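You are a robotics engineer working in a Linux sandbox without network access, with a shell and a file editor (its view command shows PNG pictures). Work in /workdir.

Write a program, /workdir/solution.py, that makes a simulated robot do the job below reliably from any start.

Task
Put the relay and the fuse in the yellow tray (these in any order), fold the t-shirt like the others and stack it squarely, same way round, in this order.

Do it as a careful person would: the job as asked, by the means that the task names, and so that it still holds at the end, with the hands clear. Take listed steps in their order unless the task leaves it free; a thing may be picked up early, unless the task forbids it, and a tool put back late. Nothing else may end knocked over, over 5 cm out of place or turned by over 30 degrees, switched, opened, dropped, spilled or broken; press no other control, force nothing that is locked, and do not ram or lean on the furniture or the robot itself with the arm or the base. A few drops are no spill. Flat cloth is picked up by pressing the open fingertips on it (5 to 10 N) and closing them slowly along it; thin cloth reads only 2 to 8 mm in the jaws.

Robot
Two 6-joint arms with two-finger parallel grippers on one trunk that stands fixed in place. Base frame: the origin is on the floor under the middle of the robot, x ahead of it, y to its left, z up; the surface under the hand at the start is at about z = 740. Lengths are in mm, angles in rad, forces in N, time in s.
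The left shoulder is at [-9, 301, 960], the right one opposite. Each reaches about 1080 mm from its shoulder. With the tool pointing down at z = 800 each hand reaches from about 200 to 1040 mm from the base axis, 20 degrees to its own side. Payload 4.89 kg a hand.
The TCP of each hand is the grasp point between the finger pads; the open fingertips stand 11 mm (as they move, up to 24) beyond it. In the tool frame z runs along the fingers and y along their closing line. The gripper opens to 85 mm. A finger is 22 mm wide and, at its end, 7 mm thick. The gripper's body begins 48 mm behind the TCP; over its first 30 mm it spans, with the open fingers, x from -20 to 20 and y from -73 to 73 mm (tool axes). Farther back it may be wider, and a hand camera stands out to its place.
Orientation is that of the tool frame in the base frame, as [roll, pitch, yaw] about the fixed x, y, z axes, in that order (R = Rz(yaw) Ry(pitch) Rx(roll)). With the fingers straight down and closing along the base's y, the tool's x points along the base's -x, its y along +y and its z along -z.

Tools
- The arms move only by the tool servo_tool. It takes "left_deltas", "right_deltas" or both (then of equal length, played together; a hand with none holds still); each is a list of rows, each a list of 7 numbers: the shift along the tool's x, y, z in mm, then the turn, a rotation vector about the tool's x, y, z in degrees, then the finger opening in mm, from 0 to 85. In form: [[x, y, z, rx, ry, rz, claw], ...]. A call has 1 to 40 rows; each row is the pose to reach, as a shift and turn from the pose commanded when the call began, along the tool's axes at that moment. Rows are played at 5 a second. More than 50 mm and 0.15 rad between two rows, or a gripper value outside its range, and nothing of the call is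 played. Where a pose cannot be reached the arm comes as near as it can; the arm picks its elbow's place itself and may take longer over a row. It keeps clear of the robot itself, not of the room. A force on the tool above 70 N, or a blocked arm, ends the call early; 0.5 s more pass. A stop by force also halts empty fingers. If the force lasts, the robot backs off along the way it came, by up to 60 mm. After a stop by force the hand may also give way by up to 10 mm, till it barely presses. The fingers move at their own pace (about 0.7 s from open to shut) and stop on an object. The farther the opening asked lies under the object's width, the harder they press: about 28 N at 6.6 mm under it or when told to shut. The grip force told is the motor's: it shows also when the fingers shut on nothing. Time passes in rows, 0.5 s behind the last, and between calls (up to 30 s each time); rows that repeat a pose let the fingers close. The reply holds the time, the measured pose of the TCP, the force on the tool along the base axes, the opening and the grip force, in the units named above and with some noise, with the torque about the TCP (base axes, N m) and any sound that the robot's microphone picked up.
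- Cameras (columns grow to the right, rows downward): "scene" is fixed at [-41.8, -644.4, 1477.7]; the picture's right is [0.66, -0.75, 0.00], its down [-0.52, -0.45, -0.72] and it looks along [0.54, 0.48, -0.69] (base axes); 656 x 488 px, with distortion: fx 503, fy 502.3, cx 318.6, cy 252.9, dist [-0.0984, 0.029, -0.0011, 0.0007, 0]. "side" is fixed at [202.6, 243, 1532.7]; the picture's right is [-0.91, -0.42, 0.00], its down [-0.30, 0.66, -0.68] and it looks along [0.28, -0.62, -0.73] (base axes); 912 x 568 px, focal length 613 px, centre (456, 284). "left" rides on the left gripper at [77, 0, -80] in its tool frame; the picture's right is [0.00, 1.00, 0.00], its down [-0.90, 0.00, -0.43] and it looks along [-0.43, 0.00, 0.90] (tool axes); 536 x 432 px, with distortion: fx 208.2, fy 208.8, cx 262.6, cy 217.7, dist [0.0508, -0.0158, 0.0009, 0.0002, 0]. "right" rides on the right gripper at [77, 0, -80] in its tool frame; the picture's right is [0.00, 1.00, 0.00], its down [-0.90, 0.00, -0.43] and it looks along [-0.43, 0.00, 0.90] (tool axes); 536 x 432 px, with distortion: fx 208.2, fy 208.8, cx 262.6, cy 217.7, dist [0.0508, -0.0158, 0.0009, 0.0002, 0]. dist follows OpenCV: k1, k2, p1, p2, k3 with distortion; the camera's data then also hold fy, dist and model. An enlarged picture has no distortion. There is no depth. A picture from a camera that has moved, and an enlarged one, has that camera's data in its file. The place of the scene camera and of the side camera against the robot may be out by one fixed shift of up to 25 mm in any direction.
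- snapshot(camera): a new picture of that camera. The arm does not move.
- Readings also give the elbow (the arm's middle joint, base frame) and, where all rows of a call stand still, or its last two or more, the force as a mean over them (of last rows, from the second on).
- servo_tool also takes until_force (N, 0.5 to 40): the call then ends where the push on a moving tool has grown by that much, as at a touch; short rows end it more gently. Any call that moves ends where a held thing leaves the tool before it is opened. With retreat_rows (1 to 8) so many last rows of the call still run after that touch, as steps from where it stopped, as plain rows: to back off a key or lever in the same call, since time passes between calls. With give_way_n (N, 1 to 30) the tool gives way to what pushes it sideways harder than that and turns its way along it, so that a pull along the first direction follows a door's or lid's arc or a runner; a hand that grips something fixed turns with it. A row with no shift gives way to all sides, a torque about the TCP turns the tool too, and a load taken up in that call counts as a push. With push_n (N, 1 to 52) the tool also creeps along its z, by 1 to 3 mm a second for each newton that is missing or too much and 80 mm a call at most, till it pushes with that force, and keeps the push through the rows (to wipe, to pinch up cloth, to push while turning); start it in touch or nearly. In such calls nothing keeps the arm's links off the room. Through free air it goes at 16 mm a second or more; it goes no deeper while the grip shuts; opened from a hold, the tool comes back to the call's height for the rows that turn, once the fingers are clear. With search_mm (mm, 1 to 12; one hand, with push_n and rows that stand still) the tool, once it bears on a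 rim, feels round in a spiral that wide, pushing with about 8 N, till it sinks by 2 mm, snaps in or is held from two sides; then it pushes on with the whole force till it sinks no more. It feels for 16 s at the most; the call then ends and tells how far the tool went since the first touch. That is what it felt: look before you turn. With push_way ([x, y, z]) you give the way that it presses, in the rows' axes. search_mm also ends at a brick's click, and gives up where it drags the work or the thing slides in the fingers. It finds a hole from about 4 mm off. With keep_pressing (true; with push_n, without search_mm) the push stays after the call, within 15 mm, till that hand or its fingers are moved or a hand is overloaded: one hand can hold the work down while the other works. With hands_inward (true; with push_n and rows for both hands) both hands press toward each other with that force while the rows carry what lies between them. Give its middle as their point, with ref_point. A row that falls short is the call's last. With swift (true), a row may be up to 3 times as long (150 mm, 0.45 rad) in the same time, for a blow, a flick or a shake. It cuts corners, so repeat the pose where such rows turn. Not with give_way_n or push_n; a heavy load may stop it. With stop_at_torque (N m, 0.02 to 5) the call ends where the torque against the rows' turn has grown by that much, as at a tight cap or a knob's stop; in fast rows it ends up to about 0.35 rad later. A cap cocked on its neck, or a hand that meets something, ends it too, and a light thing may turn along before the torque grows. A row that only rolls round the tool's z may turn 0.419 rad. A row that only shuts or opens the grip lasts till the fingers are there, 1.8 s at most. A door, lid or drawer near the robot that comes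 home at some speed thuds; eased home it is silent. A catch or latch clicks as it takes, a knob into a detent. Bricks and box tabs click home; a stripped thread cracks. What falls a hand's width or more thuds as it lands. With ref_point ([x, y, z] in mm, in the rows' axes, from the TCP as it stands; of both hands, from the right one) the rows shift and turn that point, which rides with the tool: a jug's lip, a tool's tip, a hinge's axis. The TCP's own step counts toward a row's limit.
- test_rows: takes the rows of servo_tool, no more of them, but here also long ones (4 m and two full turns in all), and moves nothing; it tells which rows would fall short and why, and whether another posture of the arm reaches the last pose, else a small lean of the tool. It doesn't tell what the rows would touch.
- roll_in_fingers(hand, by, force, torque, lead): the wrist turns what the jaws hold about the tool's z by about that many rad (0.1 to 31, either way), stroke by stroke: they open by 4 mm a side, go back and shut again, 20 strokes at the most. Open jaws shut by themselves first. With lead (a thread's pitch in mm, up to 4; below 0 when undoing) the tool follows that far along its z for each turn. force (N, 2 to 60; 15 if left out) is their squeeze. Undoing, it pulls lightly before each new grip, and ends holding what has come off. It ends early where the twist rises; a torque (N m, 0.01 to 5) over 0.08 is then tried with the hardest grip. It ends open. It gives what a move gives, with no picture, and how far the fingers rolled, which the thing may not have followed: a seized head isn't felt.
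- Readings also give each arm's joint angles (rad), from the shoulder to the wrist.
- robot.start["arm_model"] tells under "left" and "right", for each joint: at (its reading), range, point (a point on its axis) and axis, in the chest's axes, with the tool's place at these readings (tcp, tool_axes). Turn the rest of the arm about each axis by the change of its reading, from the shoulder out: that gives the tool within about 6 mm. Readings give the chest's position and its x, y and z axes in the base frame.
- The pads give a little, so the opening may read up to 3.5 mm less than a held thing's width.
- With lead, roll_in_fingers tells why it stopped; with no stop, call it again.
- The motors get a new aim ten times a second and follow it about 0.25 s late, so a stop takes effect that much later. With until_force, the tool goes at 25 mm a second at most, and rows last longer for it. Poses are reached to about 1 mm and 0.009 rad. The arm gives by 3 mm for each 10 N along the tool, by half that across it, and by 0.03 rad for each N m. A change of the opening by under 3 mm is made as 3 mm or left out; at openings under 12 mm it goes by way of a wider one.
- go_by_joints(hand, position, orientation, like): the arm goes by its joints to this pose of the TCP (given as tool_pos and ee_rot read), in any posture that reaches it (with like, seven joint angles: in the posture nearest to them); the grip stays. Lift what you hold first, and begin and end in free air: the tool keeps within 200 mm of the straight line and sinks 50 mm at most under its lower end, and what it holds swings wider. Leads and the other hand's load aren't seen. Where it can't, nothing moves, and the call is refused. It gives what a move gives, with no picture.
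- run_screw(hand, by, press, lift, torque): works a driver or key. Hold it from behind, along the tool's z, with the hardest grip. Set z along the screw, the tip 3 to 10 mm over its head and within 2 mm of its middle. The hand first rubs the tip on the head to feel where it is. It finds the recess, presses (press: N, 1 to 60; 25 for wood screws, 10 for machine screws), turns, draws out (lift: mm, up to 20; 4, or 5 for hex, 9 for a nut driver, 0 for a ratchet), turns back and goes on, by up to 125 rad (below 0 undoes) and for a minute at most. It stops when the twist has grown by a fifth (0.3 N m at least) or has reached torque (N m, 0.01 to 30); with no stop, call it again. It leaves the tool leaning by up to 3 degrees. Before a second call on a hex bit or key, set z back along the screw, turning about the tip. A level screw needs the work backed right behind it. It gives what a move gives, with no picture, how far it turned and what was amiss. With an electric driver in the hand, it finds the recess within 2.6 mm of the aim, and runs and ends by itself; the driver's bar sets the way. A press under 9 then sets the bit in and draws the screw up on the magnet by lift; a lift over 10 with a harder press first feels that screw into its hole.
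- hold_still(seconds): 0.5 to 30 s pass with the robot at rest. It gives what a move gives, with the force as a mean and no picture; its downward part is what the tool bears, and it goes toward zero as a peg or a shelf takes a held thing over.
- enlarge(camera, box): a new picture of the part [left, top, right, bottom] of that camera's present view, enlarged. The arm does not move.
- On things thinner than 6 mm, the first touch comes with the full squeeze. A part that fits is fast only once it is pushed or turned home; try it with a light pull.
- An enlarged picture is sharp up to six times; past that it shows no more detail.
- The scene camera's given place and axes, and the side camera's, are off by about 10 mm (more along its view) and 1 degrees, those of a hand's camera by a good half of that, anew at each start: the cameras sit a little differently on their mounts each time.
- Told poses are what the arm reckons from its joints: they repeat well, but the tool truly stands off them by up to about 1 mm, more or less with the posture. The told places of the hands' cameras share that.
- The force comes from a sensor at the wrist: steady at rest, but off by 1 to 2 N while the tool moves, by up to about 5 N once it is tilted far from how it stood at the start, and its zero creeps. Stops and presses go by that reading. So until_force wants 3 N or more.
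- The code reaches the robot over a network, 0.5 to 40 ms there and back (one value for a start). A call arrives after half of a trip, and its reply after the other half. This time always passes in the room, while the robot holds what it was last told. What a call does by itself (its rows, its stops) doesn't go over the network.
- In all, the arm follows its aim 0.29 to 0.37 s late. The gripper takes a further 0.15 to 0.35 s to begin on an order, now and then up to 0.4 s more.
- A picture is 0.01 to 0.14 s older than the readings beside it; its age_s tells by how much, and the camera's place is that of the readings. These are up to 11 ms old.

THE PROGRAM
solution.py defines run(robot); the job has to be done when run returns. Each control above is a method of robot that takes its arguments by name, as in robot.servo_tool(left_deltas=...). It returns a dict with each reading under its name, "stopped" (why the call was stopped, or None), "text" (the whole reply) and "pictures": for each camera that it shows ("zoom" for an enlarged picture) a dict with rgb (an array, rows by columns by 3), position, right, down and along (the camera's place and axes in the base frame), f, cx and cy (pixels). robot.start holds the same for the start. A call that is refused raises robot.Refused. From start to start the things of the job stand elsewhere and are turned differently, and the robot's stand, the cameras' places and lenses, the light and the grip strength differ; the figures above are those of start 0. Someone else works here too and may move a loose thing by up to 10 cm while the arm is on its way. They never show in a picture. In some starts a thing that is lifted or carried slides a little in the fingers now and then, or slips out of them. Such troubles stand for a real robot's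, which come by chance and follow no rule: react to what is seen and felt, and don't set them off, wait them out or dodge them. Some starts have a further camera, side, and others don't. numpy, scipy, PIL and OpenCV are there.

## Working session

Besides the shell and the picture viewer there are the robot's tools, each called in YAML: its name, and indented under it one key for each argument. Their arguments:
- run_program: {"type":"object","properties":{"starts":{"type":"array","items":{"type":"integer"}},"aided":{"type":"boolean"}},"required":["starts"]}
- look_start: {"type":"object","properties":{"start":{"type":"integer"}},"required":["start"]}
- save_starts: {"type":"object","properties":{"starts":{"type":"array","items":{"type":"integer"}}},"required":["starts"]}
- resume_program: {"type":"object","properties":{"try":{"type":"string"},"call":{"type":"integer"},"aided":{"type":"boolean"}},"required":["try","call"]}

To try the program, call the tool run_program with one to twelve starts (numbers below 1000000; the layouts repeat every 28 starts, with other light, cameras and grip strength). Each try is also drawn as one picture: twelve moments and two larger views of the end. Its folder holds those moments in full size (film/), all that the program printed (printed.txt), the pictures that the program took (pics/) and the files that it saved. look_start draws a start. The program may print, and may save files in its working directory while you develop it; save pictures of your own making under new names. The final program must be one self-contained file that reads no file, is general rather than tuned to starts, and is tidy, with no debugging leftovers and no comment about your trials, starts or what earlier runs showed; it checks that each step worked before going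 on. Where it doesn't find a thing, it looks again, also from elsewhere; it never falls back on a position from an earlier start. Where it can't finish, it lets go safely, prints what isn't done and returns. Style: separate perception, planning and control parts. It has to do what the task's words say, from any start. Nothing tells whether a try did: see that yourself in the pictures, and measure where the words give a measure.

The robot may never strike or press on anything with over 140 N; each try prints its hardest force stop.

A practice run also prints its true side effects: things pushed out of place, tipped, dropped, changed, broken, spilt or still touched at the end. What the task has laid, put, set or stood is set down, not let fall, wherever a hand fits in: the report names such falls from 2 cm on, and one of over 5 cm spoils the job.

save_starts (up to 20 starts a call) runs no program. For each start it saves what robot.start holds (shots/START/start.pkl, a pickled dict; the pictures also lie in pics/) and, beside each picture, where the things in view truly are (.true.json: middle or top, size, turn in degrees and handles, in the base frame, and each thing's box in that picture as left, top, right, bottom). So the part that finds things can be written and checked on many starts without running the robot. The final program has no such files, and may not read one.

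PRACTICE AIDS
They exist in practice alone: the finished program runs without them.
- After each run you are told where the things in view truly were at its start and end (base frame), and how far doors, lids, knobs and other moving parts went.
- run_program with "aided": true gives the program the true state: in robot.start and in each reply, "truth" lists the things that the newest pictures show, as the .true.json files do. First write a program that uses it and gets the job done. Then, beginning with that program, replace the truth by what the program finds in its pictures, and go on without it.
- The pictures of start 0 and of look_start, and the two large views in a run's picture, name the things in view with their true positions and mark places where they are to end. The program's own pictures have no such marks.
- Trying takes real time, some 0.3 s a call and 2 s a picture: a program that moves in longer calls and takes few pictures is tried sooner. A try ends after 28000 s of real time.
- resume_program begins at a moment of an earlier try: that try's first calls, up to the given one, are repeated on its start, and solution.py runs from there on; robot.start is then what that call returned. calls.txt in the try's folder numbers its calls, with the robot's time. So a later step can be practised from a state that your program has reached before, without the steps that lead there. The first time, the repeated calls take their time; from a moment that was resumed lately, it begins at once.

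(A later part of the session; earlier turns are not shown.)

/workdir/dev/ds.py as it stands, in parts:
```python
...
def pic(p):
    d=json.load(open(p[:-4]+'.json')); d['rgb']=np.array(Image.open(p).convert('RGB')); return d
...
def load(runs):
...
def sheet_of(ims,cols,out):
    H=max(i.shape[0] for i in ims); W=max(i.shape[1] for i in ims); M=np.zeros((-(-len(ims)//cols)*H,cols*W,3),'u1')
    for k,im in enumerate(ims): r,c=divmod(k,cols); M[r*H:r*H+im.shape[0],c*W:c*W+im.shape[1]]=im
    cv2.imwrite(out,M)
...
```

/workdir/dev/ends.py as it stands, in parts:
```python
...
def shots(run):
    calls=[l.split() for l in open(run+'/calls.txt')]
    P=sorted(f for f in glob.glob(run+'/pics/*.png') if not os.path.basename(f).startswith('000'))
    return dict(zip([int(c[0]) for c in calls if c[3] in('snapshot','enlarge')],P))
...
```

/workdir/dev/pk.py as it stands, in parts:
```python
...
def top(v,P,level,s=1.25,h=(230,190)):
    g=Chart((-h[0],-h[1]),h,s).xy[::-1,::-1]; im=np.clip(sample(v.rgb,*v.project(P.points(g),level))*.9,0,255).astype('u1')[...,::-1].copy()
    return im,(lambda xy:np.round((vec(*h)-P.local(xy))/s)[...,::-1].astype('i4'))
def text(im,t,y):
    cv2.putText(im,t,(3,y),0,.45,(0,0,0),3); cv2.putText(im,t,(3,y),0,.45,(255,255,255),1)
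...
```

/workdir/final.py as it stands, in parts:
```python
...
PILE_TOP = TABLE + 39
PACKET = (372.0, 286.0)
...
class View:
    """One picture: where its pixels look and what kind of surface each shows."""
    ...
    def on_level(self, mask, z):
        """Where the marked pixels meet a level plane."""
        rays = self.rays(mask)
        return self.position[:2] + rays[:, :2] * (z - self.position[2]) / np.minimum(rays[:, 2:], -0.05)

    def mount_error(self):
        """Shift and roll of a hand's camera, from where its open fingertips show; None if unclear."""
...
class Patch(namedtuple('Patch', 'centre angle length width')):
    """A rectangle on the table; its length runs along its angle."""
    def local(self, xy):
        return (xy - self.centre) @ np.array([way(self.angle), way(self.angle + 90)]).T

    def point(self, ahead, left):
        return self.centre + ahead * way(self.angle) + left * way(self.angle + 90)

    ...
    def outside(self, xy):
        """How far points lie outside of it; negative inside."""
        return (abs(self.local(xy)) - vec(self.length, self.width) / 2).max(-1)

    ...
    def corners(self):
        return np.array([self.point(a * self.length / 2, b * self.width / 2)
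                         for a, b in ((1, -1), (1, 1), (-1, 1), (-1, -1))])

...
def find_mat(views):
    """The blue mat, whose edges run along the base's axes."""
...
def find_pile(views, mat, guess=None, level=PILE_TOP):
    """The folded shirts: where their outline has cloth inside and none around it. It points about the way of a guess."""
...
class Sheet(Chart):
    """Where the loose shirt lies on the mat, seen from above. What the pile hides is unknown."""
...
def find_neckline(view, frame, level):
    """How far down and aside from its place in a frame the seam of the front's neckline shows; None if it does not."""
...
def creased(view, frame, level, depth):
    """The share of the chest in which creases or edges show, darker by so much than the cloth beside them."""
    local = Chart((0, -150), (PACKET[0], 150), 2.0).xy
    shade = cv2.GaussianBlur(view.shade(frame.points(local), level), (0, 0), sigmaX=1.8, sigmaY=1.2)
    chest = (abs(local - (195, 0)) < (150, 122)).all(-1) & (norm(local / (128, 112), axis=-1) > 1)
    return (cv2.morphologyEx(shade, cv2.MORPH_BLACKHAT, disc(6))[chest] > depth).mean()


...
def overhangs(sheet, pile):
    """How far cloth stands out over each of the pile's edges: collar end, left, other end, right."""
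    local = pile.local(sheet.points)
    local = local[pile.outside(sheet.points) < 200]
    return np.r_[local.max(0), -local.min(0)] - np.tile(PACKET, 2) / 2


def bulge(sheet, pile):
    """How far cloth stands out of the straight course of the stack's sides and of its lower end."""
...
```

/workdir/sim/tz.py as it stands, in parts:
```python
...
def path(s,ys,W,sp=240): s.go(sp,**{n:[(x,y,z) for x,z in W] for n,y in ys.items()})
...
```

run_program:
  starts: [118,119,128,129,130,131,132,133,134,135,136,137]
  aided: false

```text
start 118: the program ran to its end; ended at 405 s after 211 calls; force stops 0; side effects: none; picture: runs/023_start118/film.png
truly, at the start (base frame, mm): relay middle [239.0, 64.0, 758.0], turned -3.0 degrees; yellow tray top [490.0, 205.0, 744.0], turned -90.0 degrees; fuse middle [478.0, 36.0, 765.0], turned -135.0 degrees; orange t-shirt middle [570.0, -234.0, 785.0], its own corners (two of the hem, then the upper outer ends) [[572.0, -222.0, 795.0], [484.0, -240.0, 741.0], [548.0, -218.0, 741.0], [564.0, -359.0, 741.0]], the middle of its top edge [563.0, -272.0, 744.0], 13% lying open; yellow tray middle [490.0, 205.0, 755.0], turned -90.0 degrees; wire reel middle [800.0, 235.0, 763.0], turned -90.0 degrees; black plug middle [415.0, 443.0, 746.0], turned -90.0 degrees; blue plug middle [375.0, 455.0, 746.0], turned -90.0 degrees; link knob middle [532.0, 580.0, 830.0], turned to -45.0 degrees (shut -45.0, open 45.0)
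truly, at the end (base frame, mm): relay middle [527.0, 203.0, 762.0], turned -1.0 degrees; yellow tray top [489.0, 206.0, 744.0], turned -90.0 degrees; fuse middle [454.0, 204.0, 769.0], turned -106.0 degrees; orange t-shirt middle [405.0, -680.0, 792.0], its own corners (two of the hem, then the upper outer ends) [[550.0, -652.0, 781.0], [554.0, -743.0, 784.0], [436.0, -628.0, 798.0], [471.0, -740.0, 783.0]], the middle of its top edge [585.0, -691.0, 781.0], 27% lying open; yellow tray middle [489.0, 206.0, 755.0], turned -90.0 degrees; black plug middle [415.0, 443.0, 746.0], turned -90.0 degrees; blue plug middle [375.0, 455.0, 746.0], turned -90.0 degrees; wire reel middle [800.0, 235.0, 763.0], turned -90.0 degrees; brown plug middle [335.0, 455.0, 746.0], turned -90.0 degrees; green plug middle [295.0, 443.0, 746.0], turned -90.0 degrees; link knob middle [532.0, 580.0, 830.0], turned to -45.0 degrees (shut -45.0, open 45.0); grey plug middle [255.0, 431.0, 746.0], turned -90.0 degrees
truly, parts that move: link knob turns from -45 (shut) to 45 (open) degrees: -45 at the start, -45 to -45 on the way, -45 at the end

start 119: the program ran to its end; ended at 385 s after 216 calls; force stops 0; side effects: none; picture: runs/023_start119/film.png
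truly, at the start (base frame, mm): relay middle [476.0, 233.0, 758.0], turned -109.0 degrees; yellow tray top [690.0, 205.0, 744.0], turned -90.0 degrees; fuse middle [518.0, -92.0, 765.0], turned -135.0 degrees; orange t-shirt middle [754.0, -235.0, 785.0], its own corners (two of the hem, then the upper outer ends) [[756.0, -223.0, 795.0], [669.0, -250.0, 741.0], [731.0, -221.0, 741.0], [760.0, -361.0, 741.0]], the middle of its top edge [751.0, -274.0, 744.0], 13% lying open; yellow tray middle [690.0, 205.0, 755.0], turned -90.0 degrees
truly, at the end (base frame, mm): relay middle [729.0, 208.0, 762.0], turned -179.0 degrees; yellow tray top [690.0, 209.0, 744.0], turned -90.0 degrees; fuse middle [655.0, 207.0, 769.0], turned -97.0 degrees; orange t-shirt middle [658.0, -635.0, 793.0], its own corners (two of the hem, then the upper outer ends) [[807.0, -637.0, 781.0], [806.0, -719.0, 781.0], [699.0, -613.0, 789.0], [712.0, -697.0, 780.0]], the middle of its top edge [832.0, -637.0, 781.0], 27% lying open; yellow tray middle [690.0, 209.0, 755.0], turned -90.0 degrees; black plug middle [615.0, 443.0, 746.0], turned -90.0 degrees; folded orange t-shirt middle [663.0, -640.0, 769.0], turned -91.0 degrees; blue plug middle [575.0, 455.0, 746.0], turned -90.0 degrees; wire reel middle [1000.0, 235.0, 763.0], turned -90.0 degrees; folded orange t-shirt middle [673.0, -641.0, 749.0], turned -92.0 degrees; brown plug middle [535.0, 455.0, 746.0], turned -90.0 degrees; green plug middle [495.0, 443.0, 746.0], turned -90.0 degrees; link knob middle [732.0, 580.0, 830.0], turned to -45.0 degrees (shut -45.0, open 45.0); grey plug middle [455.0, 431.0, 746.0], turned -90.0 degrees
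truly, parts that move: link knob turns from -45 (shut) to 45 (open) degrees: -45 at the start, -45 to -45 on the way, -45 at the end

start 128: the program ran to its end; ended at 519 s after 267 calls; force stops 0; side effects: none; picture: runs/023_start128/film.png
truly, at the start (base frame, mm): relay middle [523.0, 38.0, 758.0], turned 123.0 degrees; yellow tray top [690.0, 205.0, 744.0], turned -90.0 degrees; fuse middle [539.0, 212.0, 765.0], turned 28.0 degrees; orange t-shirt middle [716.0, -181.0, 785.0], its own corners (two of the hem, then the upper outer ends) [[719.0, -169.0, 795.0], [630.0, -186.0, 741.0], [695.0, -165.0, 741.0], [709.0, -306.0, 741.0]], the middle of its top edge [709.0, -219.0, 744.0], 13% lying open; yellow tray middle [690.0, 205.0, 755.0], turned -90.0 degrees; black plug middle [615.0, 443.0, 746.0], turned -90.0 degrees; blue plug middle [575.0, 455.0, 746.0], turned -90.0 degrees; brown plug middle [535.0, 455.0, 746.0], turned -90.0 degrees; link knob middle [732.0, 580.0, 830.0], turned to -45.0 degrees (shut -45.0, open 45.0); wire reel middle [1000.0, 235.0, 763.0], turned -90.0 degrees; green plug middle [495.0, 443.0, 746.0], turned -90.0 degrees; grey plug middle [455.0, 431.0, 746.0], turned -90.0 degrees
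truly, at the end (base frame, mm): relay middle [733.0, 206.0, 762.0], turned -180.0 degrees; yellow tray top [691.0, 206.0, 744.0], turned -90.0 degrees; fuse middle [653.0, 204.0, 769.0], turned 44.0 degrees; orange t-shirt middle [638.0, -672.0, 793.0], its own corners (two of the hem, then the upper outer ends) [[770.0, -688.0, 780.0], [762.0, -776.0, 784.0], [665.0, -652.0, 791.0], [711.0, -729.0, 780.0]], the middle of its top edge [813.0, -652.0, 781.0], 28% lying open; yellow tray middle [691.0, 206.0, 755.0], turned -90.0 degrees; folded orange t-shirt middle [642.0, -672.0, 769.0], turned -84.0 degrees; folded orange t-shirt middle [652.0, -665.0, 749.0], turned -84.0 degrees; black plug middle [615.0, 443.0, 746.0], turned -90.0 degrees; blue plug middle [575.0, 455.0, 746.0], turned -90.0 degrees; wire reel middle [1000.0, 235.0, 763.0], turned -90.0 degrees; brown plug middle [535.0, 455.0, 746.0], turned -90.0 degrees; green plug middle [495.0, 443.0, 746.0], turned -90.0 degrees; link knob middle [732.0, 580.0, 830.0], turned to -45.0 degrees (shut -45.0, open 45.0); grey plug middle [455.0, 431.0, 746.0], turned -90.0 degrees; wire reel middle [950.0, -765.0, 763.0], turned -90.0 degrees
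truly, parts that move: link knob turns from -45 (shut) to 45 (open) degrees: -45 at the start, -45 to -45 on the way, -45 at the end

start 129: the program ran to its end; ended at 386 s after 202 calls; force stops 0; side effects: none; picture: runs/023_start129/film.png
truly, at the start (base frame, mm): relay middle [505.0, 166.0, 758.0], turned -178.0 degrees; yellow tray top [740.0, 255.0, 744.0], turned -90.0 degrees; fuse middle [623.0, 175.0, 765.0], turned 59.0 degrees; orange t-shirt middle [727.0, -170.0, 785.0], its own corners (two of the hem, then the upper outer ends) [[721.0, -159.0, 795.0], [663.0, -229.0, 741.0], [700.0, -171.0, 741.0], [801.0, -271.0, 741.0]], the middle of its top edge [745.0, -204.0, 744.0], 13% lying open; yellow tray middle [740.0, 255.0, 755.0], turned -90.0 degrees; black plug middle [665.0, 493.0, 746.0], turned -90.0 degrees; blue plug middle [625.0, 505.0, 746.0], turned -90.0 degrees; brown plug middle [585.0, 505.0, 746.0], turned -90.0 degrees; green plug middle [545.0, 493.0, 746.0], turned -90.0 degrees; grey plug middle [505.0, 481.0, 746.0], turned -90.0 degrees; link knob middle [782.0, 630.0, 830.0], turned to -45.0 degrees (shut -45.0, open 45.0)
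truly, at the end (base frame, mm): relay middle [776.0, 252.0, 762.0], turned -179.0 degrees; yellow tray top [739.0, 254.0, 744.0], turned -90.0 degrees; fuse middle [705.0, 252.0, 769.0], turned 56.0 degrees; orange t-shirt middle [685.0, -594.0, 791.0], its own corners (two of the hem, then the upper outer ends) [[826.0, -556.0, 781.0], [829.0, -636.0, 781.0], [728.0, -579.0, 798.0], [733.0, -637.0, 780.0]], the middle of its top edge [860.0, -572.0, 781.0], 29% lying open; yellow tray middle [739.0, 254.0, 755.0], turned -90.0 degrees; black plug middle [665.0, 493.0, 746.0], turned -90.0 degrees; folded orange t-shirt middle [689.0, -594.0, 769.0], turned -87.0 degrees; blue plug middle [625.0, 505.0, 746.0], turned -90.0 degrees; wire reel middle [1050.0, 285.0, 763.0], turned -90.0 degrees; folded orange t-shirt middle [702.0, -589.0, 749.0], turned -87.0 degrees; brown plug middle [585.0, 505.0, 746.0], turned -90.0 degrees; green plug middle [545.0, 493.0, 746.0], turned -90.0 degrees; link knob middle [782.0, 630.0, 830.0], turned to -45.0 degrees (shut -45.0, open 45.0); grey plug middle [505.0, 481.0, 746.0], turned -90.0 degrees
truly, parts that move: link knob turns from -45 (shut) to 45 (open) degrees: -45 at the start, -45 to -45 on the way, -45 at the end

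start 130: the program ran to its end; ended at 623 s after 332 calls; force stops 0; side effects: none; picture: runs/023_start130/film.png
truly, at the start (base frame, mm): relay middle [377.0, 116.0, 758.0], turned 152.0 degrees; yellow tray top [590.0, 205.0, 744.0], turned -90.0 degrees; fuse middle [448.0, 91.0, 765.0], turned 22.0 degrees; orange t-shirt middle [687.0, -249.0, 785.0], its own corners (two of the hem, then the upper outer ends) [[684.0, -238.0, 795.0], [610.0, -290.0, 741.0], [660.0, -243.0, 741.0], [732.0, -367.0, 741.0]], the middle of its top edge [696.0, -287.0, 744.0], 13% lying open; yellow tray middle [590.0, 205.0, 755.0], turned -90.0 degrees; black plug middle [515.0, 443.0, 746.0], turned -90.0 degrees; blue plug middle [475.0, 455.0, 746.0], turned -90.0 degrees; brown plug middle [435.0, 455.0, 746.0], turned -90.0 degrees; green plug middle [395.0, 443.0, 746.0], turned -90.0 degrees; link knob middle [632.0, 580.0, 830.0], turned to -45.0 degrees (shut -45.0, open 45.0); grey plug middle [355.0, 431.0, 746.0], turned -90.0 degrees; wire reel middle [900.0, 235.0, 763.0], turned -90.0 degrees
truly, at the end (base frame, mm): relay middle [636.0, 215.0, 762.0], turned -178.0 degrees; yellow tray top [595.0, 209.0, 744.0], turned -89.0 degrees; fuse middle [558.0, 212.0, 769.0], turned 49.0 degrees; orange t-shirt middle [549.0, -690.0, 792.0], its own corners (two of the hem, then the upper outer ends) [[662.0, -681.0, 781.0], [654.0, -736.0, 794.0], [612.0, -653.0, 793.0], [597.0, -742.0, 780.0]], the middle of its top edge [731.0, -688.0, 781.0], 28% lying open; yellow tray middle [595.0, 209.0, 755.0], turned -89.0 degrees; black plug middle [515.0, 443.0, 746.0], turned -90.0 degrees; wire reel middle [900.0, 235.0, 763.0],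 turned -90.0 degrees; blue plug middle [475.0, 455.0, 746.0], turned -90.0 degrees; brown plug middle [435.0, 455.0, 746.0], turned -90.0 degrees; link knob middle [632.0, 580.0, 830.0], turned to -45.0 degrees (shut -45.0, open 45.0); green plug middle [395.0, 443.0, 746.0], turned -90.0 degrees; grey plug middle [355.0, 431.0, 746.0], turned -90.0 degrees
truly, parts that move: link knob turns from -45 (shut) to 45 (open) degrees: -45 at the start, -45 to -45 on the way, -45 at the end
The shirt needs another try: a move was cut short: stopped in row 6 (left hand): the held thing left the tool; the commanded pose is now the measured one.

start 131: the program ran to its end; ended at 428 s after 235 calls; force stops 0; side effects: none; picture: runs/023_start131/film.png
truly, at the start (base frame, mm): relay middle [563.0, 331.0, 758.0], turned 32.0 degrees; yellow tray top [690.0, 305.0, 744.0], turned -90.0 degrees; fuse middle [677.0, 178.0, 765.0], turned -88.0 degrees; orange t-shirt middle [779.0, -174.0, 785.0], its own corners (two of the hem, then the upper outer ends) [[774.0, -163.0, 795.0], [711.0, -228.0, 741.0], [752.0, -174.0, 741.0], [845.0, -281.0, 741.0]], the middle of its top edge [795.0, -210.0, 744.0], 13% lying open; yellow tray middle [690.0, 305.0, 755.0], turned -90.0 degrees; black plug middle [615.0, 543.0, 746.0], turned -90.0 degrees; green plug middle [495.0, 543.0, 746.0], turned -90.0 degrees; blue plug middle [575.0, 555.0, 746.0], turned -90.0 degrees; brown plug middle [535.0, 555.0, 746.0], turned -90.0 degrees; grey plug middle [455.0, 531.0, 746.0], turned -90.0 degrees; link knob middle [732.0, 680.0, 830.0], turned to -45.0 degrees (shut -45.0, open 45.0)
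truly, at the end (base frame, mm): relay middle [727.0, 311.0, 762.0], turned 1.0 degrees; yellow tray top [690.0, 309.0, 744.0], turned -90.0 degrees; fuse middle [656.0, 312.0, 769.0], turned -49.0 degrees; orange t-shirt middle [667.0, -505.0, 791.0], its own corners (two of the hem, then the upper outer ends) [[786.0, -480.0, 781.0], [796.0, -562.0, 785.0], [712.0, -497.0, 801.0], [732.0, -549.0, 780.0]], the middle of its top edge [853.0, -516.0, 781.0], 30% lying open; yellow tray middle [690.0, 309.0, 755.0], turned -90.0 degrees; black plug middle [615.0, 543.0, 746.0], turned -90.0 degrees; blue plug middle [575.0, 555.0, 746.0], turned -90.0 degrees; wire reel middle [1000.0, 335.0, 763.0], turned -90.0 degrees; brown plug middle [535.0, 555.0, 746.0], turned -90.0 degrees; link knob middle [732.0, 680.0, 830.0], turned to -45.0 degrees (shut -45.0, open 45.0); green plug middle [495.0, 543.0, 746.0], turned -90.0 degrees; grey plug middle [455.0, 531.0, 746.0], turned -90.0 degrees
truly, parts that move: link knob turns from -45 (shut) to 45 (open) degrees: -45 at the start, -45 to -45 on the way, -45 at the end

start 132: the program ran to its end; ended at 366 s after 189 calls; force stops 0; side effects: none; picture: runs/023_start132/film.png
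truly, at the start (base frame, mm): relay middle [368.0, 305.0, 758.0], turned 129.0 degrees; yellow tray top [490.0, 205.0, 744.0], turned -90.0 degrees; fuse middle [331.0, 95.0, 765.0], turned 166.0 degrees; orange t-shirt middle [530.0, -185.0, 785.0], its own corners (two of the hem, then the upper outer ends) [[530.0, -173.0, 795.0], [447.0, -210.0, 741.0], [505.0, -175.0, 741.0], [552.0, -309.0, 741.0]], the middle of its top edge [532.0, -224.0, 744.0], 13% lying open; yellow tray middle [490.0, 205.0, 755.0], turned -90.0 degrees; black plug middle [415.0, 443.0, 746.0], turned -90.0 degrees; blue plug middle [375.0, 455.0, 746.0], turned -90.0 degrees; link knob middle [532.0, 580.0, 830.0], turned to -45.0 degrees (shut -45.0, open 45.0); brown plug middle [335.0, 455.0, 746.0], turned -90.0 degrees; green plug middle [295.0, 443.0, 746.0], turned -90.0 degrees; grey plug middle [255.0, 431.0, 746.0], turned -90.0 degrees; wire reel middle [800.0, 235.0, 763.0], turned -90.0 degrees
truly, at the end (base frame, mm): relay middle [527.0, 208.0, 762.0], turned 1.0 degrees; yellow tray top [490.0, 209.0, 744.0], turned -90.0 degrees; fuse middle [452.0, 208.0, 769.0], turned 117.0 degrees; orange t-shirt middle [450.0, -719.0, 791.0], its own corners (two of the hem, then the upper outer ends) [[594.0, -690.0, 781.0], [590.0, -743.0, 781.0], [519.0, -671.0, 789.0], [477.0, -784.0, 780.0]], the middle of its top edge [630.0, -691.0, 782.0], 27% lying open; yellow tray middle [490.0, 209.0, 755.0], turned -90.0 degrees; black plug middle [415.0, 443.0, 746.0], turned -90.0 degrees; blue plug middle [375.0, 455.0, 746.0], turned -90.0 degrees; wire reel middle [800.0, 235.0, 763.0], turned -90.0 degrees; brown plug middle [335.0, 455.0, 746.0], turned -90.0 degrees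; green plug middle [295.0, 443.0, 746.0], turned -90.0 degrees; link knob middle [532.0, 580.0, 830.0], turned to -45.0 degrees (shut -45.0, open 45.0); grey plug middle [255.0, 431.0, 746.0], turned -90.0 degrees
truly, parts that move: link knob turns from -45 (shut) to 45 (open) degrees: -45 at the start, -45 to -45 on the way, -45 at the end
Trying again: the arms have no room for a move.

start 133: the program ran to its end; ended at 1088 s after 549 calls; force stops 0; side effects: none; picture: runs/023_start133/film.png
truly, at the start (base frame, mm): relay middle [732.0, 38.0, 758.0], turned 92.0 degrees; yellow tray top [790.0, 205.0, 744.0], turned -90.0 degrees; fuse middle [668.0, 19.0, 765.0], turned -101.0 degrees; orange t-shirt middle [849.0, -161.0, 785.0], its own corners (two of the hem, then the upper outer ends) [[852.0, -150.0, 795.0], [762.0, -157.0, 741.0], [829.0, -143.0, 741.0], [828.0, -285.0, 741.0]], the middle of its top edge [838.0, -198.0, 744.0], 13% lying open; grey plug middle [555.0, 431.0, 746.0], turned -90.0 degrees; yellow tray middle [790.0, 205.0, 755.0], turned -90.0 degrees; green plug middle [595.0, 443.0, 746.0], turned -90.0 degrees; brown plug middle [635.0, 455.0, 746.0], turned -90.0 degrees
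truly, at the end (base frame, mm): relay middle [829.0, 207.0, 762.0], turned 88.0 degrees; yellow tray top [791.0, 207.0, 744.0], turned -91.0 degrees; fuse middle [756.0, 208.0, 769.0], turned -79.0 degrees; orange t-shirt middle [717.0, -714.0, 793.0], its own corners (two of the hem, then the upper outer ends) [[849.0, -681.0, 781.0], [842.0, -721.0, 781.0], [785.0, -669.0, 798.0], [753.0, -773.0, 780.0]], the middle of its top edge [903.0, -702.0, 782.0], 28% lying open; yellow tray middle [791.0, 207.0, 755.0], turned -91.0 degrees; black plug middle [715.0, 443.0, 746.0], turned -90.0 degrees; blue plug middle [675.0, 455.0, 746.0], turned -90.0 degrees; wire reel middle [1100.0, 235.0, 763.0], turned -90.0 degrees; brown plug middle [635.0, 455.0, 746.0], turned -90.0 degrees; green plug middle [595.0, 443.0, 746.0], turned -90.0 degrees; link knob middle [832.0, 580.0, 830.0], turned to -45.0 degrees (shut -45.0, open 45.0); grey plug middle [555.0, 431.0, 746.0], turned -90.0 degrees
truly, parts that move: link knob turns from -45 (shut) to 45 (open) degrees: -45 at the start, -45 to -45 on the way, -45 at the end
The shirt needs another try: cloth sticks out of the stack.
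The shirt needs another try: the shirt does not lie smooth.

start 134: the program ran to its end; ended at 899 s after 480 calls; force stops 0; side effects: none; picture: runs/023_start134/film.png
truly, at the start (base frame, mm): relay middle [290.0, 170.0, 758.0], turned 12.0 degrees; yellow tray top [540.0, 255.0, 744.0], turned -90.0 degrees; fuse middle [391.0, 82.0, 765.0], turned 89.0 degrees; orange t-shirt middle [590.0, -113.0, 785.0], its own corners (two of the hem, then the upper outer ends) [[593.0, -101.0, 795.0], [503.0, -109.0, 741.0], [570.0, -95.0, 741.0], [570.0, -237.0, 741.0]], the middle of its top edge [579.0, -150.0, 744.0], 13% lying open; yellow tray middle [540.0, 255.0, 755.0], turned -90.0 degrees; black plug middle [465.0, 493.0, 746.0], turned -90.0 degrees; blue plug middle [425.0, 505.0, 746.0], turned -90.0 degrees; brown plug middle [385.0, 505.0, 746.0], turned -90.0 degrees; green plug middle [345.0, 493.0, 746.0], turned -90.0 degrees; grey plug middle [305.0, 481.0, 746.0], turned -90.0 degrees
truly, at the end (base frame, mm): relay middle [577.0, 253.0, 762.0], turned 0.0 degrees; yellow tray top [540.0, 255.0, 744.0], turned -90.0 degrees; fuse middle [503.0, 253.0, 769.0], turned 118.0 degrees; orange t-shirt middle [503.0, -572.0, 792.0], its own corners (two of the hem, then the upper outer ends) [[649.0, -533.0, 781.0], [641.0, -597.0, 781.0], [543.0, -525.0, 796.0], [557.0, -624.0, 780.0]], the middle of its top edge [673.0, -570.0, 783.0], 27% lying open; yellow tray middle [540.0, 255.0, 755.0], turned -90.0 degrees; black plug middle [465.0, 493.0, 746.0], turned -90.0 degrees; folded orange t-shirt middle [505.0, -574.0, 769.0], turned -88.0 degrees; blue plug middle [425.0, 505.0, 746.0], turned -90.0 degrees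; wire reel middle [853.0, 285.0, 763.0], turned -89.0 degrees; folded orange t-shirt middle [517.0, -572.0, 749.0], turned -88.0 degrees; brown plug middle [385.0, 505.0, 746.0], turned -90.0 degrees; green plug middle [345.0, 493.0, 746.0], turned -90.0 degrees; link knob middle [582.0, 630.0, 830.0], turned to -45.0 degrees (shut -45.0, open 45.0); grey plug middle [305.0, 481.0, 746.0], turned -90.0 degrees
truly, parts that move: link knob turns from -45 (shut) to 45 (open) degrees: -45 at the start, -45 to -45 on the way, -45 at the end
The shirt needs another try: the shirt does not lie smooth.

start 135: the program ran to its end; ended at 466 s after 247 calls; force stops 0; side effects: none; picture: runs/023_start135/film.png
truly, at the start (base frame, mm): relay middle [523.0, 120.0, 758.0], turned 56.0 degrees; yellow tray top [690.0, 205.0, 744.0], turned -90.0 degrees; fuse middle [532.0, 270.0, 765.0], turned -138.0 degrees; orange t-shirt middle [697.0, -220.0, 785.0], its own corners (two of the hem, then the upper outer ends) [[698.0, -208.0, 795.0], [612.0, -237.0, 741.0], [673.0, -207.0, 741.0], [707.0, -345.0, 741.0]], the middle of its top edge [695.0, -258.0, 744.0], 13% lying open; grey plug middle [455.0, 431.0, 746.0], turned -90.0 degrees; green plug middle [495.0, 443.0, 746.0], turned -90.0 degrees; yellow tray middle [690.0, 205.0, 755.0], turned -90.0 degrees; brown plug middle [535.0, 455.0, 746.0], turned -90.0 degrees; blue plug middle [575.0, 455.0, 746.0], turned -90.0 degrees; black plug middle [615.0, 443.0, 746.0], turned -90.0 degrees
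truly, at the end (base frame, mm): relay middle [729.0, 210.0, 762.0], turned 1.0 degrees; yellow tray top [691.0, 208.0, 744.0], turned -90.0 degrees; fuse middle [654.0, 209.0, 769.0], turned -136.0 degrees; orange t-shirt middle [652.0, -597.0, 791.0], its own corners (two of the hem, then the upper outer ends) [[799.0, -569.0, 781.0], [769.0, -644.0, 787.0], [700.0, -581.0, 801.0], [691.0, -655.0, 780.0]], the middle of its top edge [829.0, -640.0, 781.0], 29% lying open; yellow tray middle [691.0, 208.0, 755.0], turned -90.0 degrees; black plug middle [615.0, 443.0, 746.0], turned -90.0 degrees; blue plug middle [575.0, 455.0, 746.0], turned -90.0 degrees; wire reel middle [1000.0, 235.0, 763.0], turned -90.0 degrees; brown plug middle [535.0, 455.0, 746.0], turned -90.0 degrees; link knob middle [732.0, 580.0, 830.0], turned to -45.0 degrees (shut -45.0, open 45.0); green plug middle [495.0, 443.0, 746.0], turned -90.0 degrees; grey plug middle [455.0, 431.0, 746.0], turned -90.0 degrees
truly, parts that move: link knob turns from -45 (shut) to 45 (open) degrees: -45 at the start, -45 to -45 on the way, -45 at the end

start 136: the program ran to its end; ended at 323 s after 180 calls; force stops 0; side effects: none; picture: runs/023_start136/film.png
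truly, at the start (base frame, mm): relay middle [269.0, 185.0, 758.0], turned -145.0 degrees; yellow tray top [490.0, 205.0, 744.0], turned -90.0 degrees; fuse middle [319.0, 136.0, 765.0], turned -176.0 degrees; orange t-shirt middle [588.0, -281.0, 785.0], its own corners (two of the hem, then the upper outer ends) [[586.0, -269.0, 795.0], [508.0, -314.0, 741.0], [562.0, -273.0, 741.0], [622.0, -401.0, 741.0]], the middle of its top edge [594.0, -319.0, 744.0], 13% lying open; wire reel middle [800.0, 235.0, 763.0], turned -90.0 degrees; yellow tray middle [490.0, 205.0, 755.0], turned -90.0 degrees; link knob middle [532.0, 580.0, 830.0], turned to -45.0 degrees (shut -45.0, open 45.0)
truly, at the end (base frame, mm): relay middle [527.0, 203.0, 762.0], turned 180.0 degrees; yellow tray top [490.0, 204.0, 744.0], turned -91.0 degrees; fuse middle [457.0, 243.0, 755.0], turned -90.0 degrees; orange t-shirt middle [434.0, -702.0, 792.0], its own corners (two of the hem, then the upper outer ends) [[552.0, -696.0, 781.0], [567.0, -759.0, 784.0], [500.0, -648.0, 791.0], [451.0, -757.0, 780.0]], the middle of its top edge [608.0, -698.0, 784.0], 27% lying open; yellow tray middle [490.0, 204.0, 755.0], turned -91.0 degrees; black plug middle [415.0, 443.0, 746.0], turned -90.0 degrees; folded orange t-shirt middle [449.0, -698.0, 769.0], turned -90.0 degrees; blue plug middle [375.0, 455.0, 746.0], turned -90.0 degrees; wire reel middle [800.0, 235.0, 763.0], turned -90.0 degrees; brown plug middle [335.0, 455.0, 746.0], turned -90.0 degrees; green plug middle [295.0, 443.0, 746.0], turned -90.0 degrees; link knob middle [532.0, 580.0, 830.0], turned to -45.0 degrees (shut -45.0, open 45.0); grey plug middle [255.0, 431.0, 746.0], turned -90.0 degrees
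truly, parts that move: link knob turns from -45 (shut) to 45 (open) degrees: -45 at the start, -45 to -45 on the way, -45 at the end

start 137: the program ran to its end; ended at 440 s after 231 calls; force stops 0; side effects: none; picture: runs/023_start137/film.png
truly, at the start (base frame, mm): relay middle [273.0, 162.0, 758.0], turned -4.0 degrees; yellow tray top [490.0, 105.0, 744.0], turned -90.0 degrees; fuse middle [395.0, -24.0, 765.0], turned 79.0 degrees; orange t-shirt middle [516.0, -273.0, 785.0], its own corners (two of the hem, then the upper outer ends) [[518.0, -261.0, 795.0], [431.0, -285.0, 741.0], [494.0, -258.0, 741.0], [519.0, -398.0, 741.0]], the middle of its top edge [512.0, -311.0, 744.0], 13% lying open; yellow tray middle [490.0, 105.0, 755.0], turned -90.0 degrees; wire reel middle [800.0, 135.0, 763.0], turned -90.0 degrees; black plug middle [415.0, 343.0, 746.0], turned -90.0 degrees; link knob middle [532.0, 480.0, 830.0], turned to -45.0 degrees (shut -45.0, open 45.0)
truly, at the end (base frame, mm): relay middle [527.0, 105.0, 762.0], turned 0.0 degrees; yellow tray top [489.0, 105.0, 744.0], turned -90.0 degrees; fuse middle [455.0, 104.0, 769.0], turned 117.0 degrees; orange t-shirt middle [452.0, -736.0, 791.0], its own corners (two of the hem, then the upper outer ends) [[579.0, -718.0, 783.0], [595.0, -787.0, 781.0], [527.0, -704.0, 796.0], [443.0, -767.0, 780.0]], the middle of its top edge [631.0, -705.0, 781.0], 29% lying open; yellow tray middle [489.0, 105.0, 755.0], turned -90.0 degrees; black plug middle [415.0, 343.0, 746.0], turned -90.0 degrees; blue plug middle [375.0, 355.0, 746.0], turned -90.0 degrees; wire reel middle [800.0, 135.0, 763.0], turned -90.0 degrees; brown plug middle [335.0, 355.0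, 746.0], turned -90.0 degrees; green plug middle [295.0, 343.0, 746.0], turned -90.0 degrees; link knob middle [532.0, 480.0, 830.0], turned to -45.0 degrees (shut -45.0, open 45.0); grey plug middle [255.0, 331.0, 746.0], turned -90.0 degrees
truly, parts that move: link knob turns from -45 (shut) to 45 (open) degrees: -45 at the start, -45 to -45 on the way, -45 at the end
```

```bash
cd /workdir; cat > dev/fin.py <<'E'
import sys; sys.path.insert(0,'/workdir/dev')
from pk import *
ims=[]
for run in sorted(glob.glob('/workdir/runs/%s_*'%sys.argv[1])):
    S=shots(run); ks=sorted(S); M={'left':[],'right':[]}
    for k in ks[:40]:
        p=pic(S[k]); h=S[k].split('_')[-1][:-4]
        if 'dist' in p and h in M:
            e=View(p).mount_error()
            if e is not None: M[h].append(e)
    mv=lambda k,h='right':View(pic(S[k]),np.median(M[h][:5] or [np.zeros(4)],0))
    mat=find_mat([mv(k,S[k].split('_')[-1][:-4]) for k in ks[:4]])
    z=[k for k in ks if 'zoom' in S[k]]
    # last inspection, the tucked sight before it, and the last sight of the bare pile
    zi=z[-1]; zt=z[-2]; pk=[k for k in ks if k<zt-1 and 'right' in S[k]]
    P=None
    for k in pk[::-1][:3]:
        v=mv(k); best=None
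        zv=mv(zi); c=zv.on_level(np.pad(np.ones((3,3),bool),[(s//2,s-s//2-3) for s in zv.kind.shape]),PILE_TOP+14).mean(0)
        P=find_pile([v],mat,Patch(c,-85.,*PACKET))
        if P: break
    v,cl=mv(zi-1),mv(zi); level=PILE_TOP+14
    sh=Sheet([v],mat._replace(length=1100,width=1500),None,level-4); fr=Patch(P.point(186,0),P.angle+180,0,0)
    loc=P.local(sh.points); loc=loc[P.outside(sh.points)<200]
    print(run[-3:],'over',overhangs(sh,P).round(),'size',np.ptp(loc,axis=0).round(),'bulge %.0f'%bulge(sh,P),'neck',find_neckline(cl,fr,level),'crease %.3f'%creased(cl,fr,level,.11))
    im,px=top(cl,P,level,s=1.0,h=(225,185)); cv2.polylines(im,[px(P._replace(length=345,width=272).corners())],True,(0,255,0),1); text(im,run[-3:],14); ims.append(im)
for k in range(0,len(ims),6):
    s=ims[k:k+6]
    while len(s)<6: s.append(ims[0]*0)
    cv2.imwrite('/workdir/view/p%d.jpg'%(k//6),np.vstack([np.hstack(s[:3]),np.hstack(s[3:])]))
E
python3 dev/fin.py 023
```

```text
118 over [  5.  -5. -10.   6.] size [367. 287.] bulge 3 neck [-3.  9.] crease 0.003
119 over [ -2.   2. -14.   3.] size [356. 292.] bulge 3 neck [  6. -12.] crease 0.008
128 over [  3.   2. -14.   1.] size [361. 289.] bulge 4 neck [ 0. -3.] crease 0.006
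129 over [ -3.   9. -14.  -4.] size [355. 292.] bulge 3 neck [  0. -21.] crease 0.000
130 over [-4. 13. -7. -2.] size [361. 297.] bulge 4 neck [ 0. -6.] crease 0.000
131 over [  4.   9. -12.   5.] size [364. 300.] bulge 3 neck [-9.  0.] crease 0.000
132 over [-9. -4.  1.  2.] size [365. 283.] bulge 4 neck [  9. -24.] crease 0.000
133 over [-15.   0.   4.   6.] size [360. 293.] bulge 6 neck [18.  0.] crease 0.003
134 over [ -2.   2. -12.  -3.] size [358. 285.] bulge 2 neck [-3.  0.] crease 0.000
135 over [  4.   3. -12.   0.] size [364. 289.] bulge 2 neck [-9.  6.] crease 0.001
136 over [-10.  -3.  -2.   5.] size [360. 288.] bulge 7 neck [  6. -12.] crease 0.007
137 over [ 10.   5. -10.   3.] size [372. 294.] bulge 3 neck [  3. -18.] crease 0.001
```

View /workdir/view/p0.jpg

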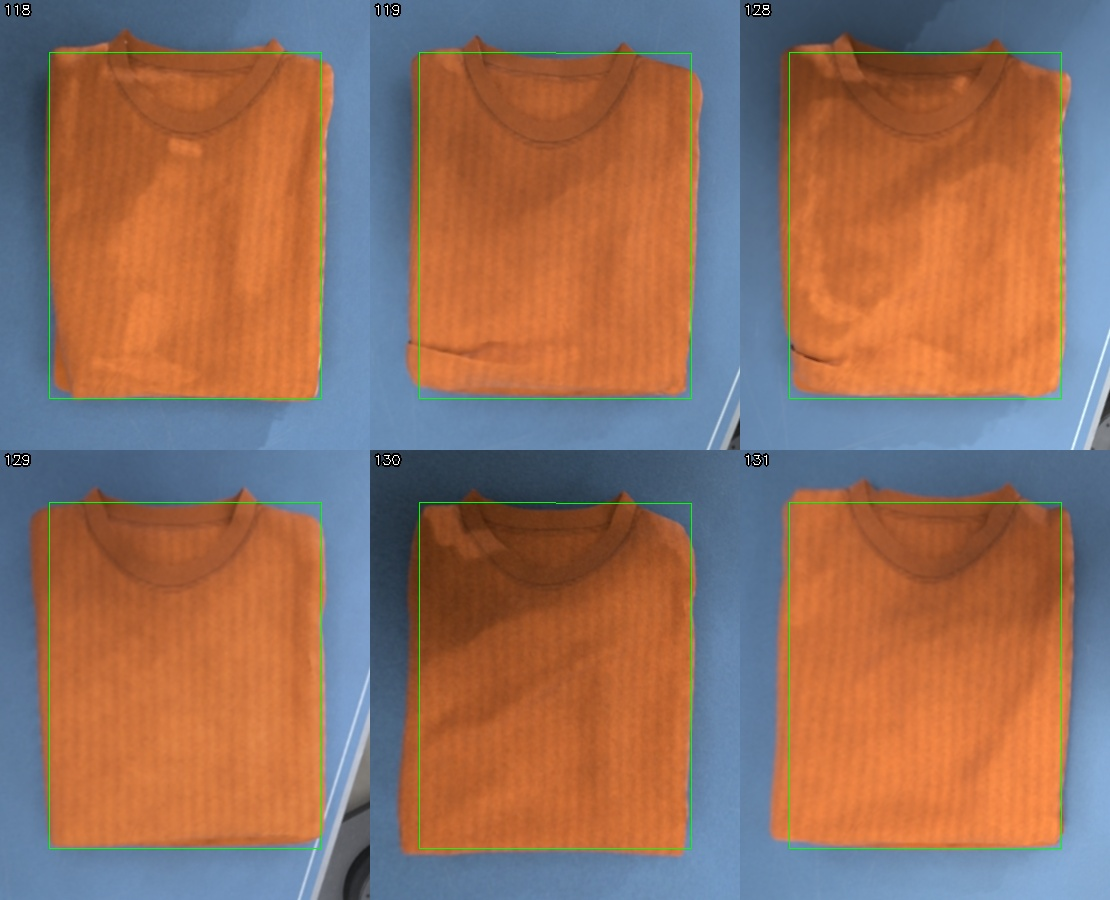

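View /workdir/view/p1.jpg

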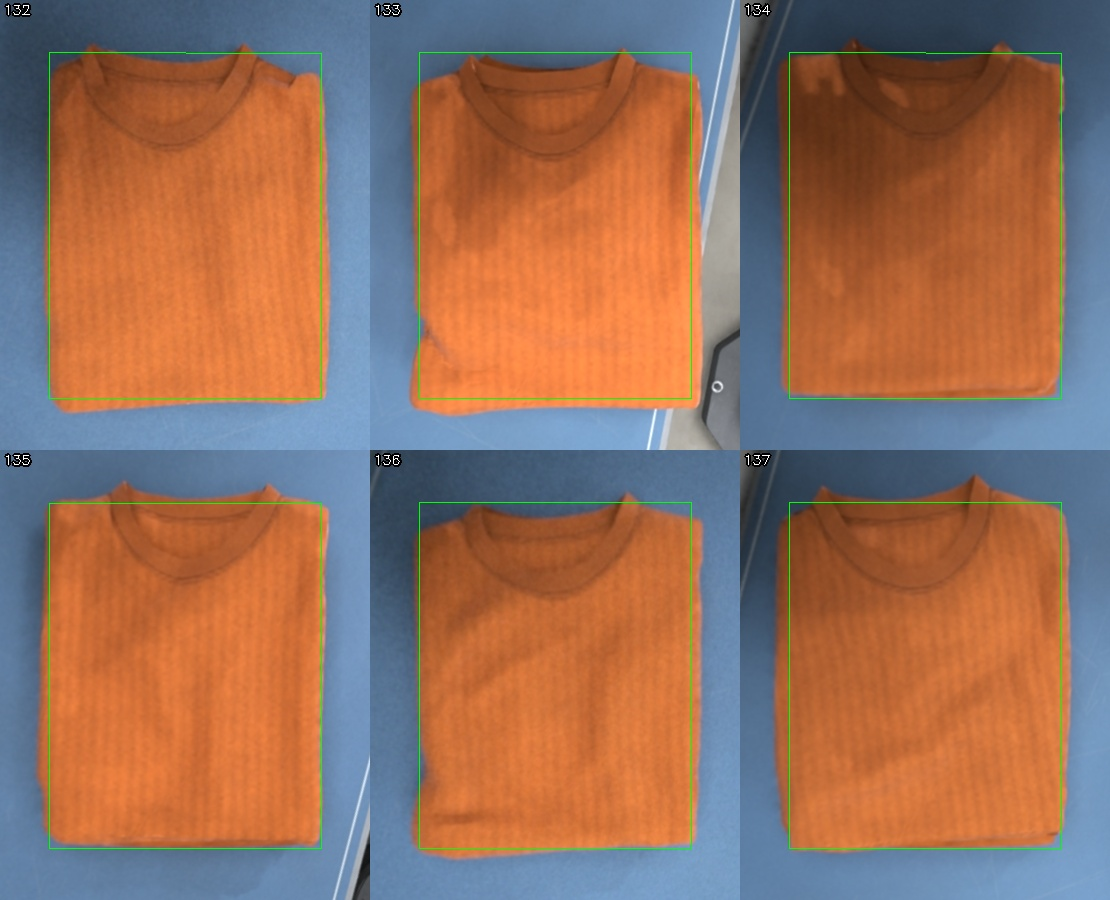

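View /workdir/runs/023_start136/film.png

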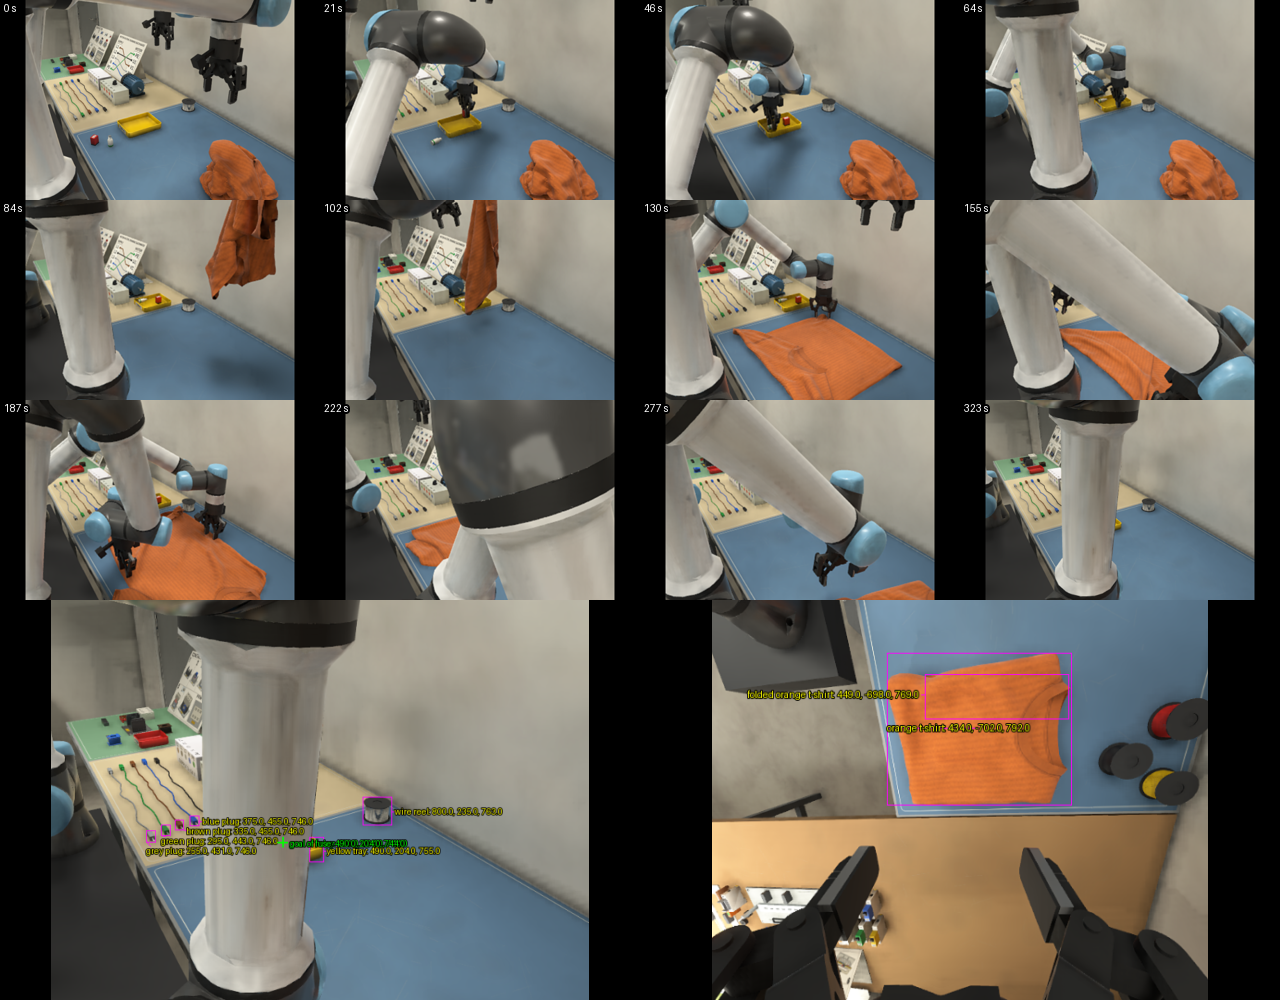

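```bash
cd /workdir; python3 - <<'E'
import sys; sys.path.insert(0,'/workdir/dev')
from pk import *
run='/workdir/runs/023_start136'; S=shots(run); ims=[]
for k in [k for k in S if 4<k<45 and 'left' in S[k]][:12]:
    im=cv2.imread(S[k]); j=json.load(open(S[k][:-4]+'.json')); text(im,'#%d cam %s'%(k,np.round(j['position'])),16); ims.append(cv2.resize(im,(402,324)))
sheet_of(ims,4,'/workdir/view/a.jpg')
E
head -48 runs/023_start136/calls.txt | tr '\n' ';'; echo; head -50 runs/023_start132/calls.txt | tr '\n' ';'
```

```text
1 1.5 s servo_tool;2 1.5 s snapshot;3 1.6 s snapshot;4 4.5 s servo_tool;5 4.5 s snapshot;6 4.6 s snapshot;7 8.6 s servo_tool;8 8.7 s snapshot;9 11.0 s servo_tool;10 11.0 s snapshot;11 13.2 s servo_tool;12 13.2 s snapshot;13 14.5 s servo_tool;14 14.5 s snapshot;15 16.1 s servo_tool;16 18.6 s servo_tool;17 21.3 s servo_tool;18 21.3 s snapshot;19 23.4 s servo_tool;20 25.4 s servo_tool;21 27.6 s servo_tool;22 28.9 s servo_tool;23 31.7 s servo_tool;24 31.7 s snapshot;25 33.1 s servo_tool;26 33.2 s snapshot;27 34.9 s servo_tool;28 34.9 s snapshot;29 36.6 s servo_tool;30 39.2 s servo_tool;31 40.4 s servo_tool;32 40.5 s snapshot;33 41.7 s servo_tool;34 43.8 s servo_tool;35 46.0 s servo_tool;36 47.2 s servo_tool;37 48.9 s servo_tool;38 48.9 s snapshot;39 51.8 s servo_tool;40 51.8 s snapshot;41 52.0 s snapshot;42 53.9 s servo_tool;43 54.0 s snapshot;44 55.7 s servo_tool;45 58.3 s servo_tool;46 60.9 s servo_tool;47 63.8 s servo_tool;48 66.6 s servo_tool;
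1 1.7 s servo_tool;2 1.7 s snapshot;3 1.8 s snapshot;4 3.8 s servo_tool;5 3.9 s snapshot;6 4.0 s snapshot;7 5.3 s servo_tool;8 5.3 s snapshot;9 5.4 s snapshot;10 8.3 s servo_tool;11 8.3 s snapshot;12 15.2 s servo_tool;13 15.2 s snapshot;14 17.0 s servo_tool;15 17.0 s snapshot;16 20.0 s servo_tool;17 20.0 s snapshot;18 21.7 s servo_tool;19 24.1 s servo_tool;20 26.8 s servo_tool;21 26.8 s snapshot;22 28.1 s servo_tool;23 30.2 s servo_tool;24 32.4 s servo_tool;25 33.6 s servo_tool;26 35.5 s servo_tool;27 35.5 s snapshot;28 36.9 s servo_tool;29 36.9 s snapshot;30 38.1 s servo_tool;31 38.1 s snapshot;32 39.8 s servo_tool;33 42.2 s servo_tool;34 44.1 s servo_tool;35 44.1 s snapshot;36 45.4 s servo_tool;37 47.4 s servo_tool;38 49.6 s servo_tool;39 50.9 s servo_tool;40 52.5 s servo_tool;41 52.5 s snapshot;42 55.4 s servo_tool;43 55.4 s snapshot;44 55.5 s snapshot;45 57.5 s servo_tool;46 57.5 s snapshot;47 59.4 s servo_tool;48 62.0 s servo_tool;49 64.5 s servo_tool;50 67.3 s servo_tool;
```

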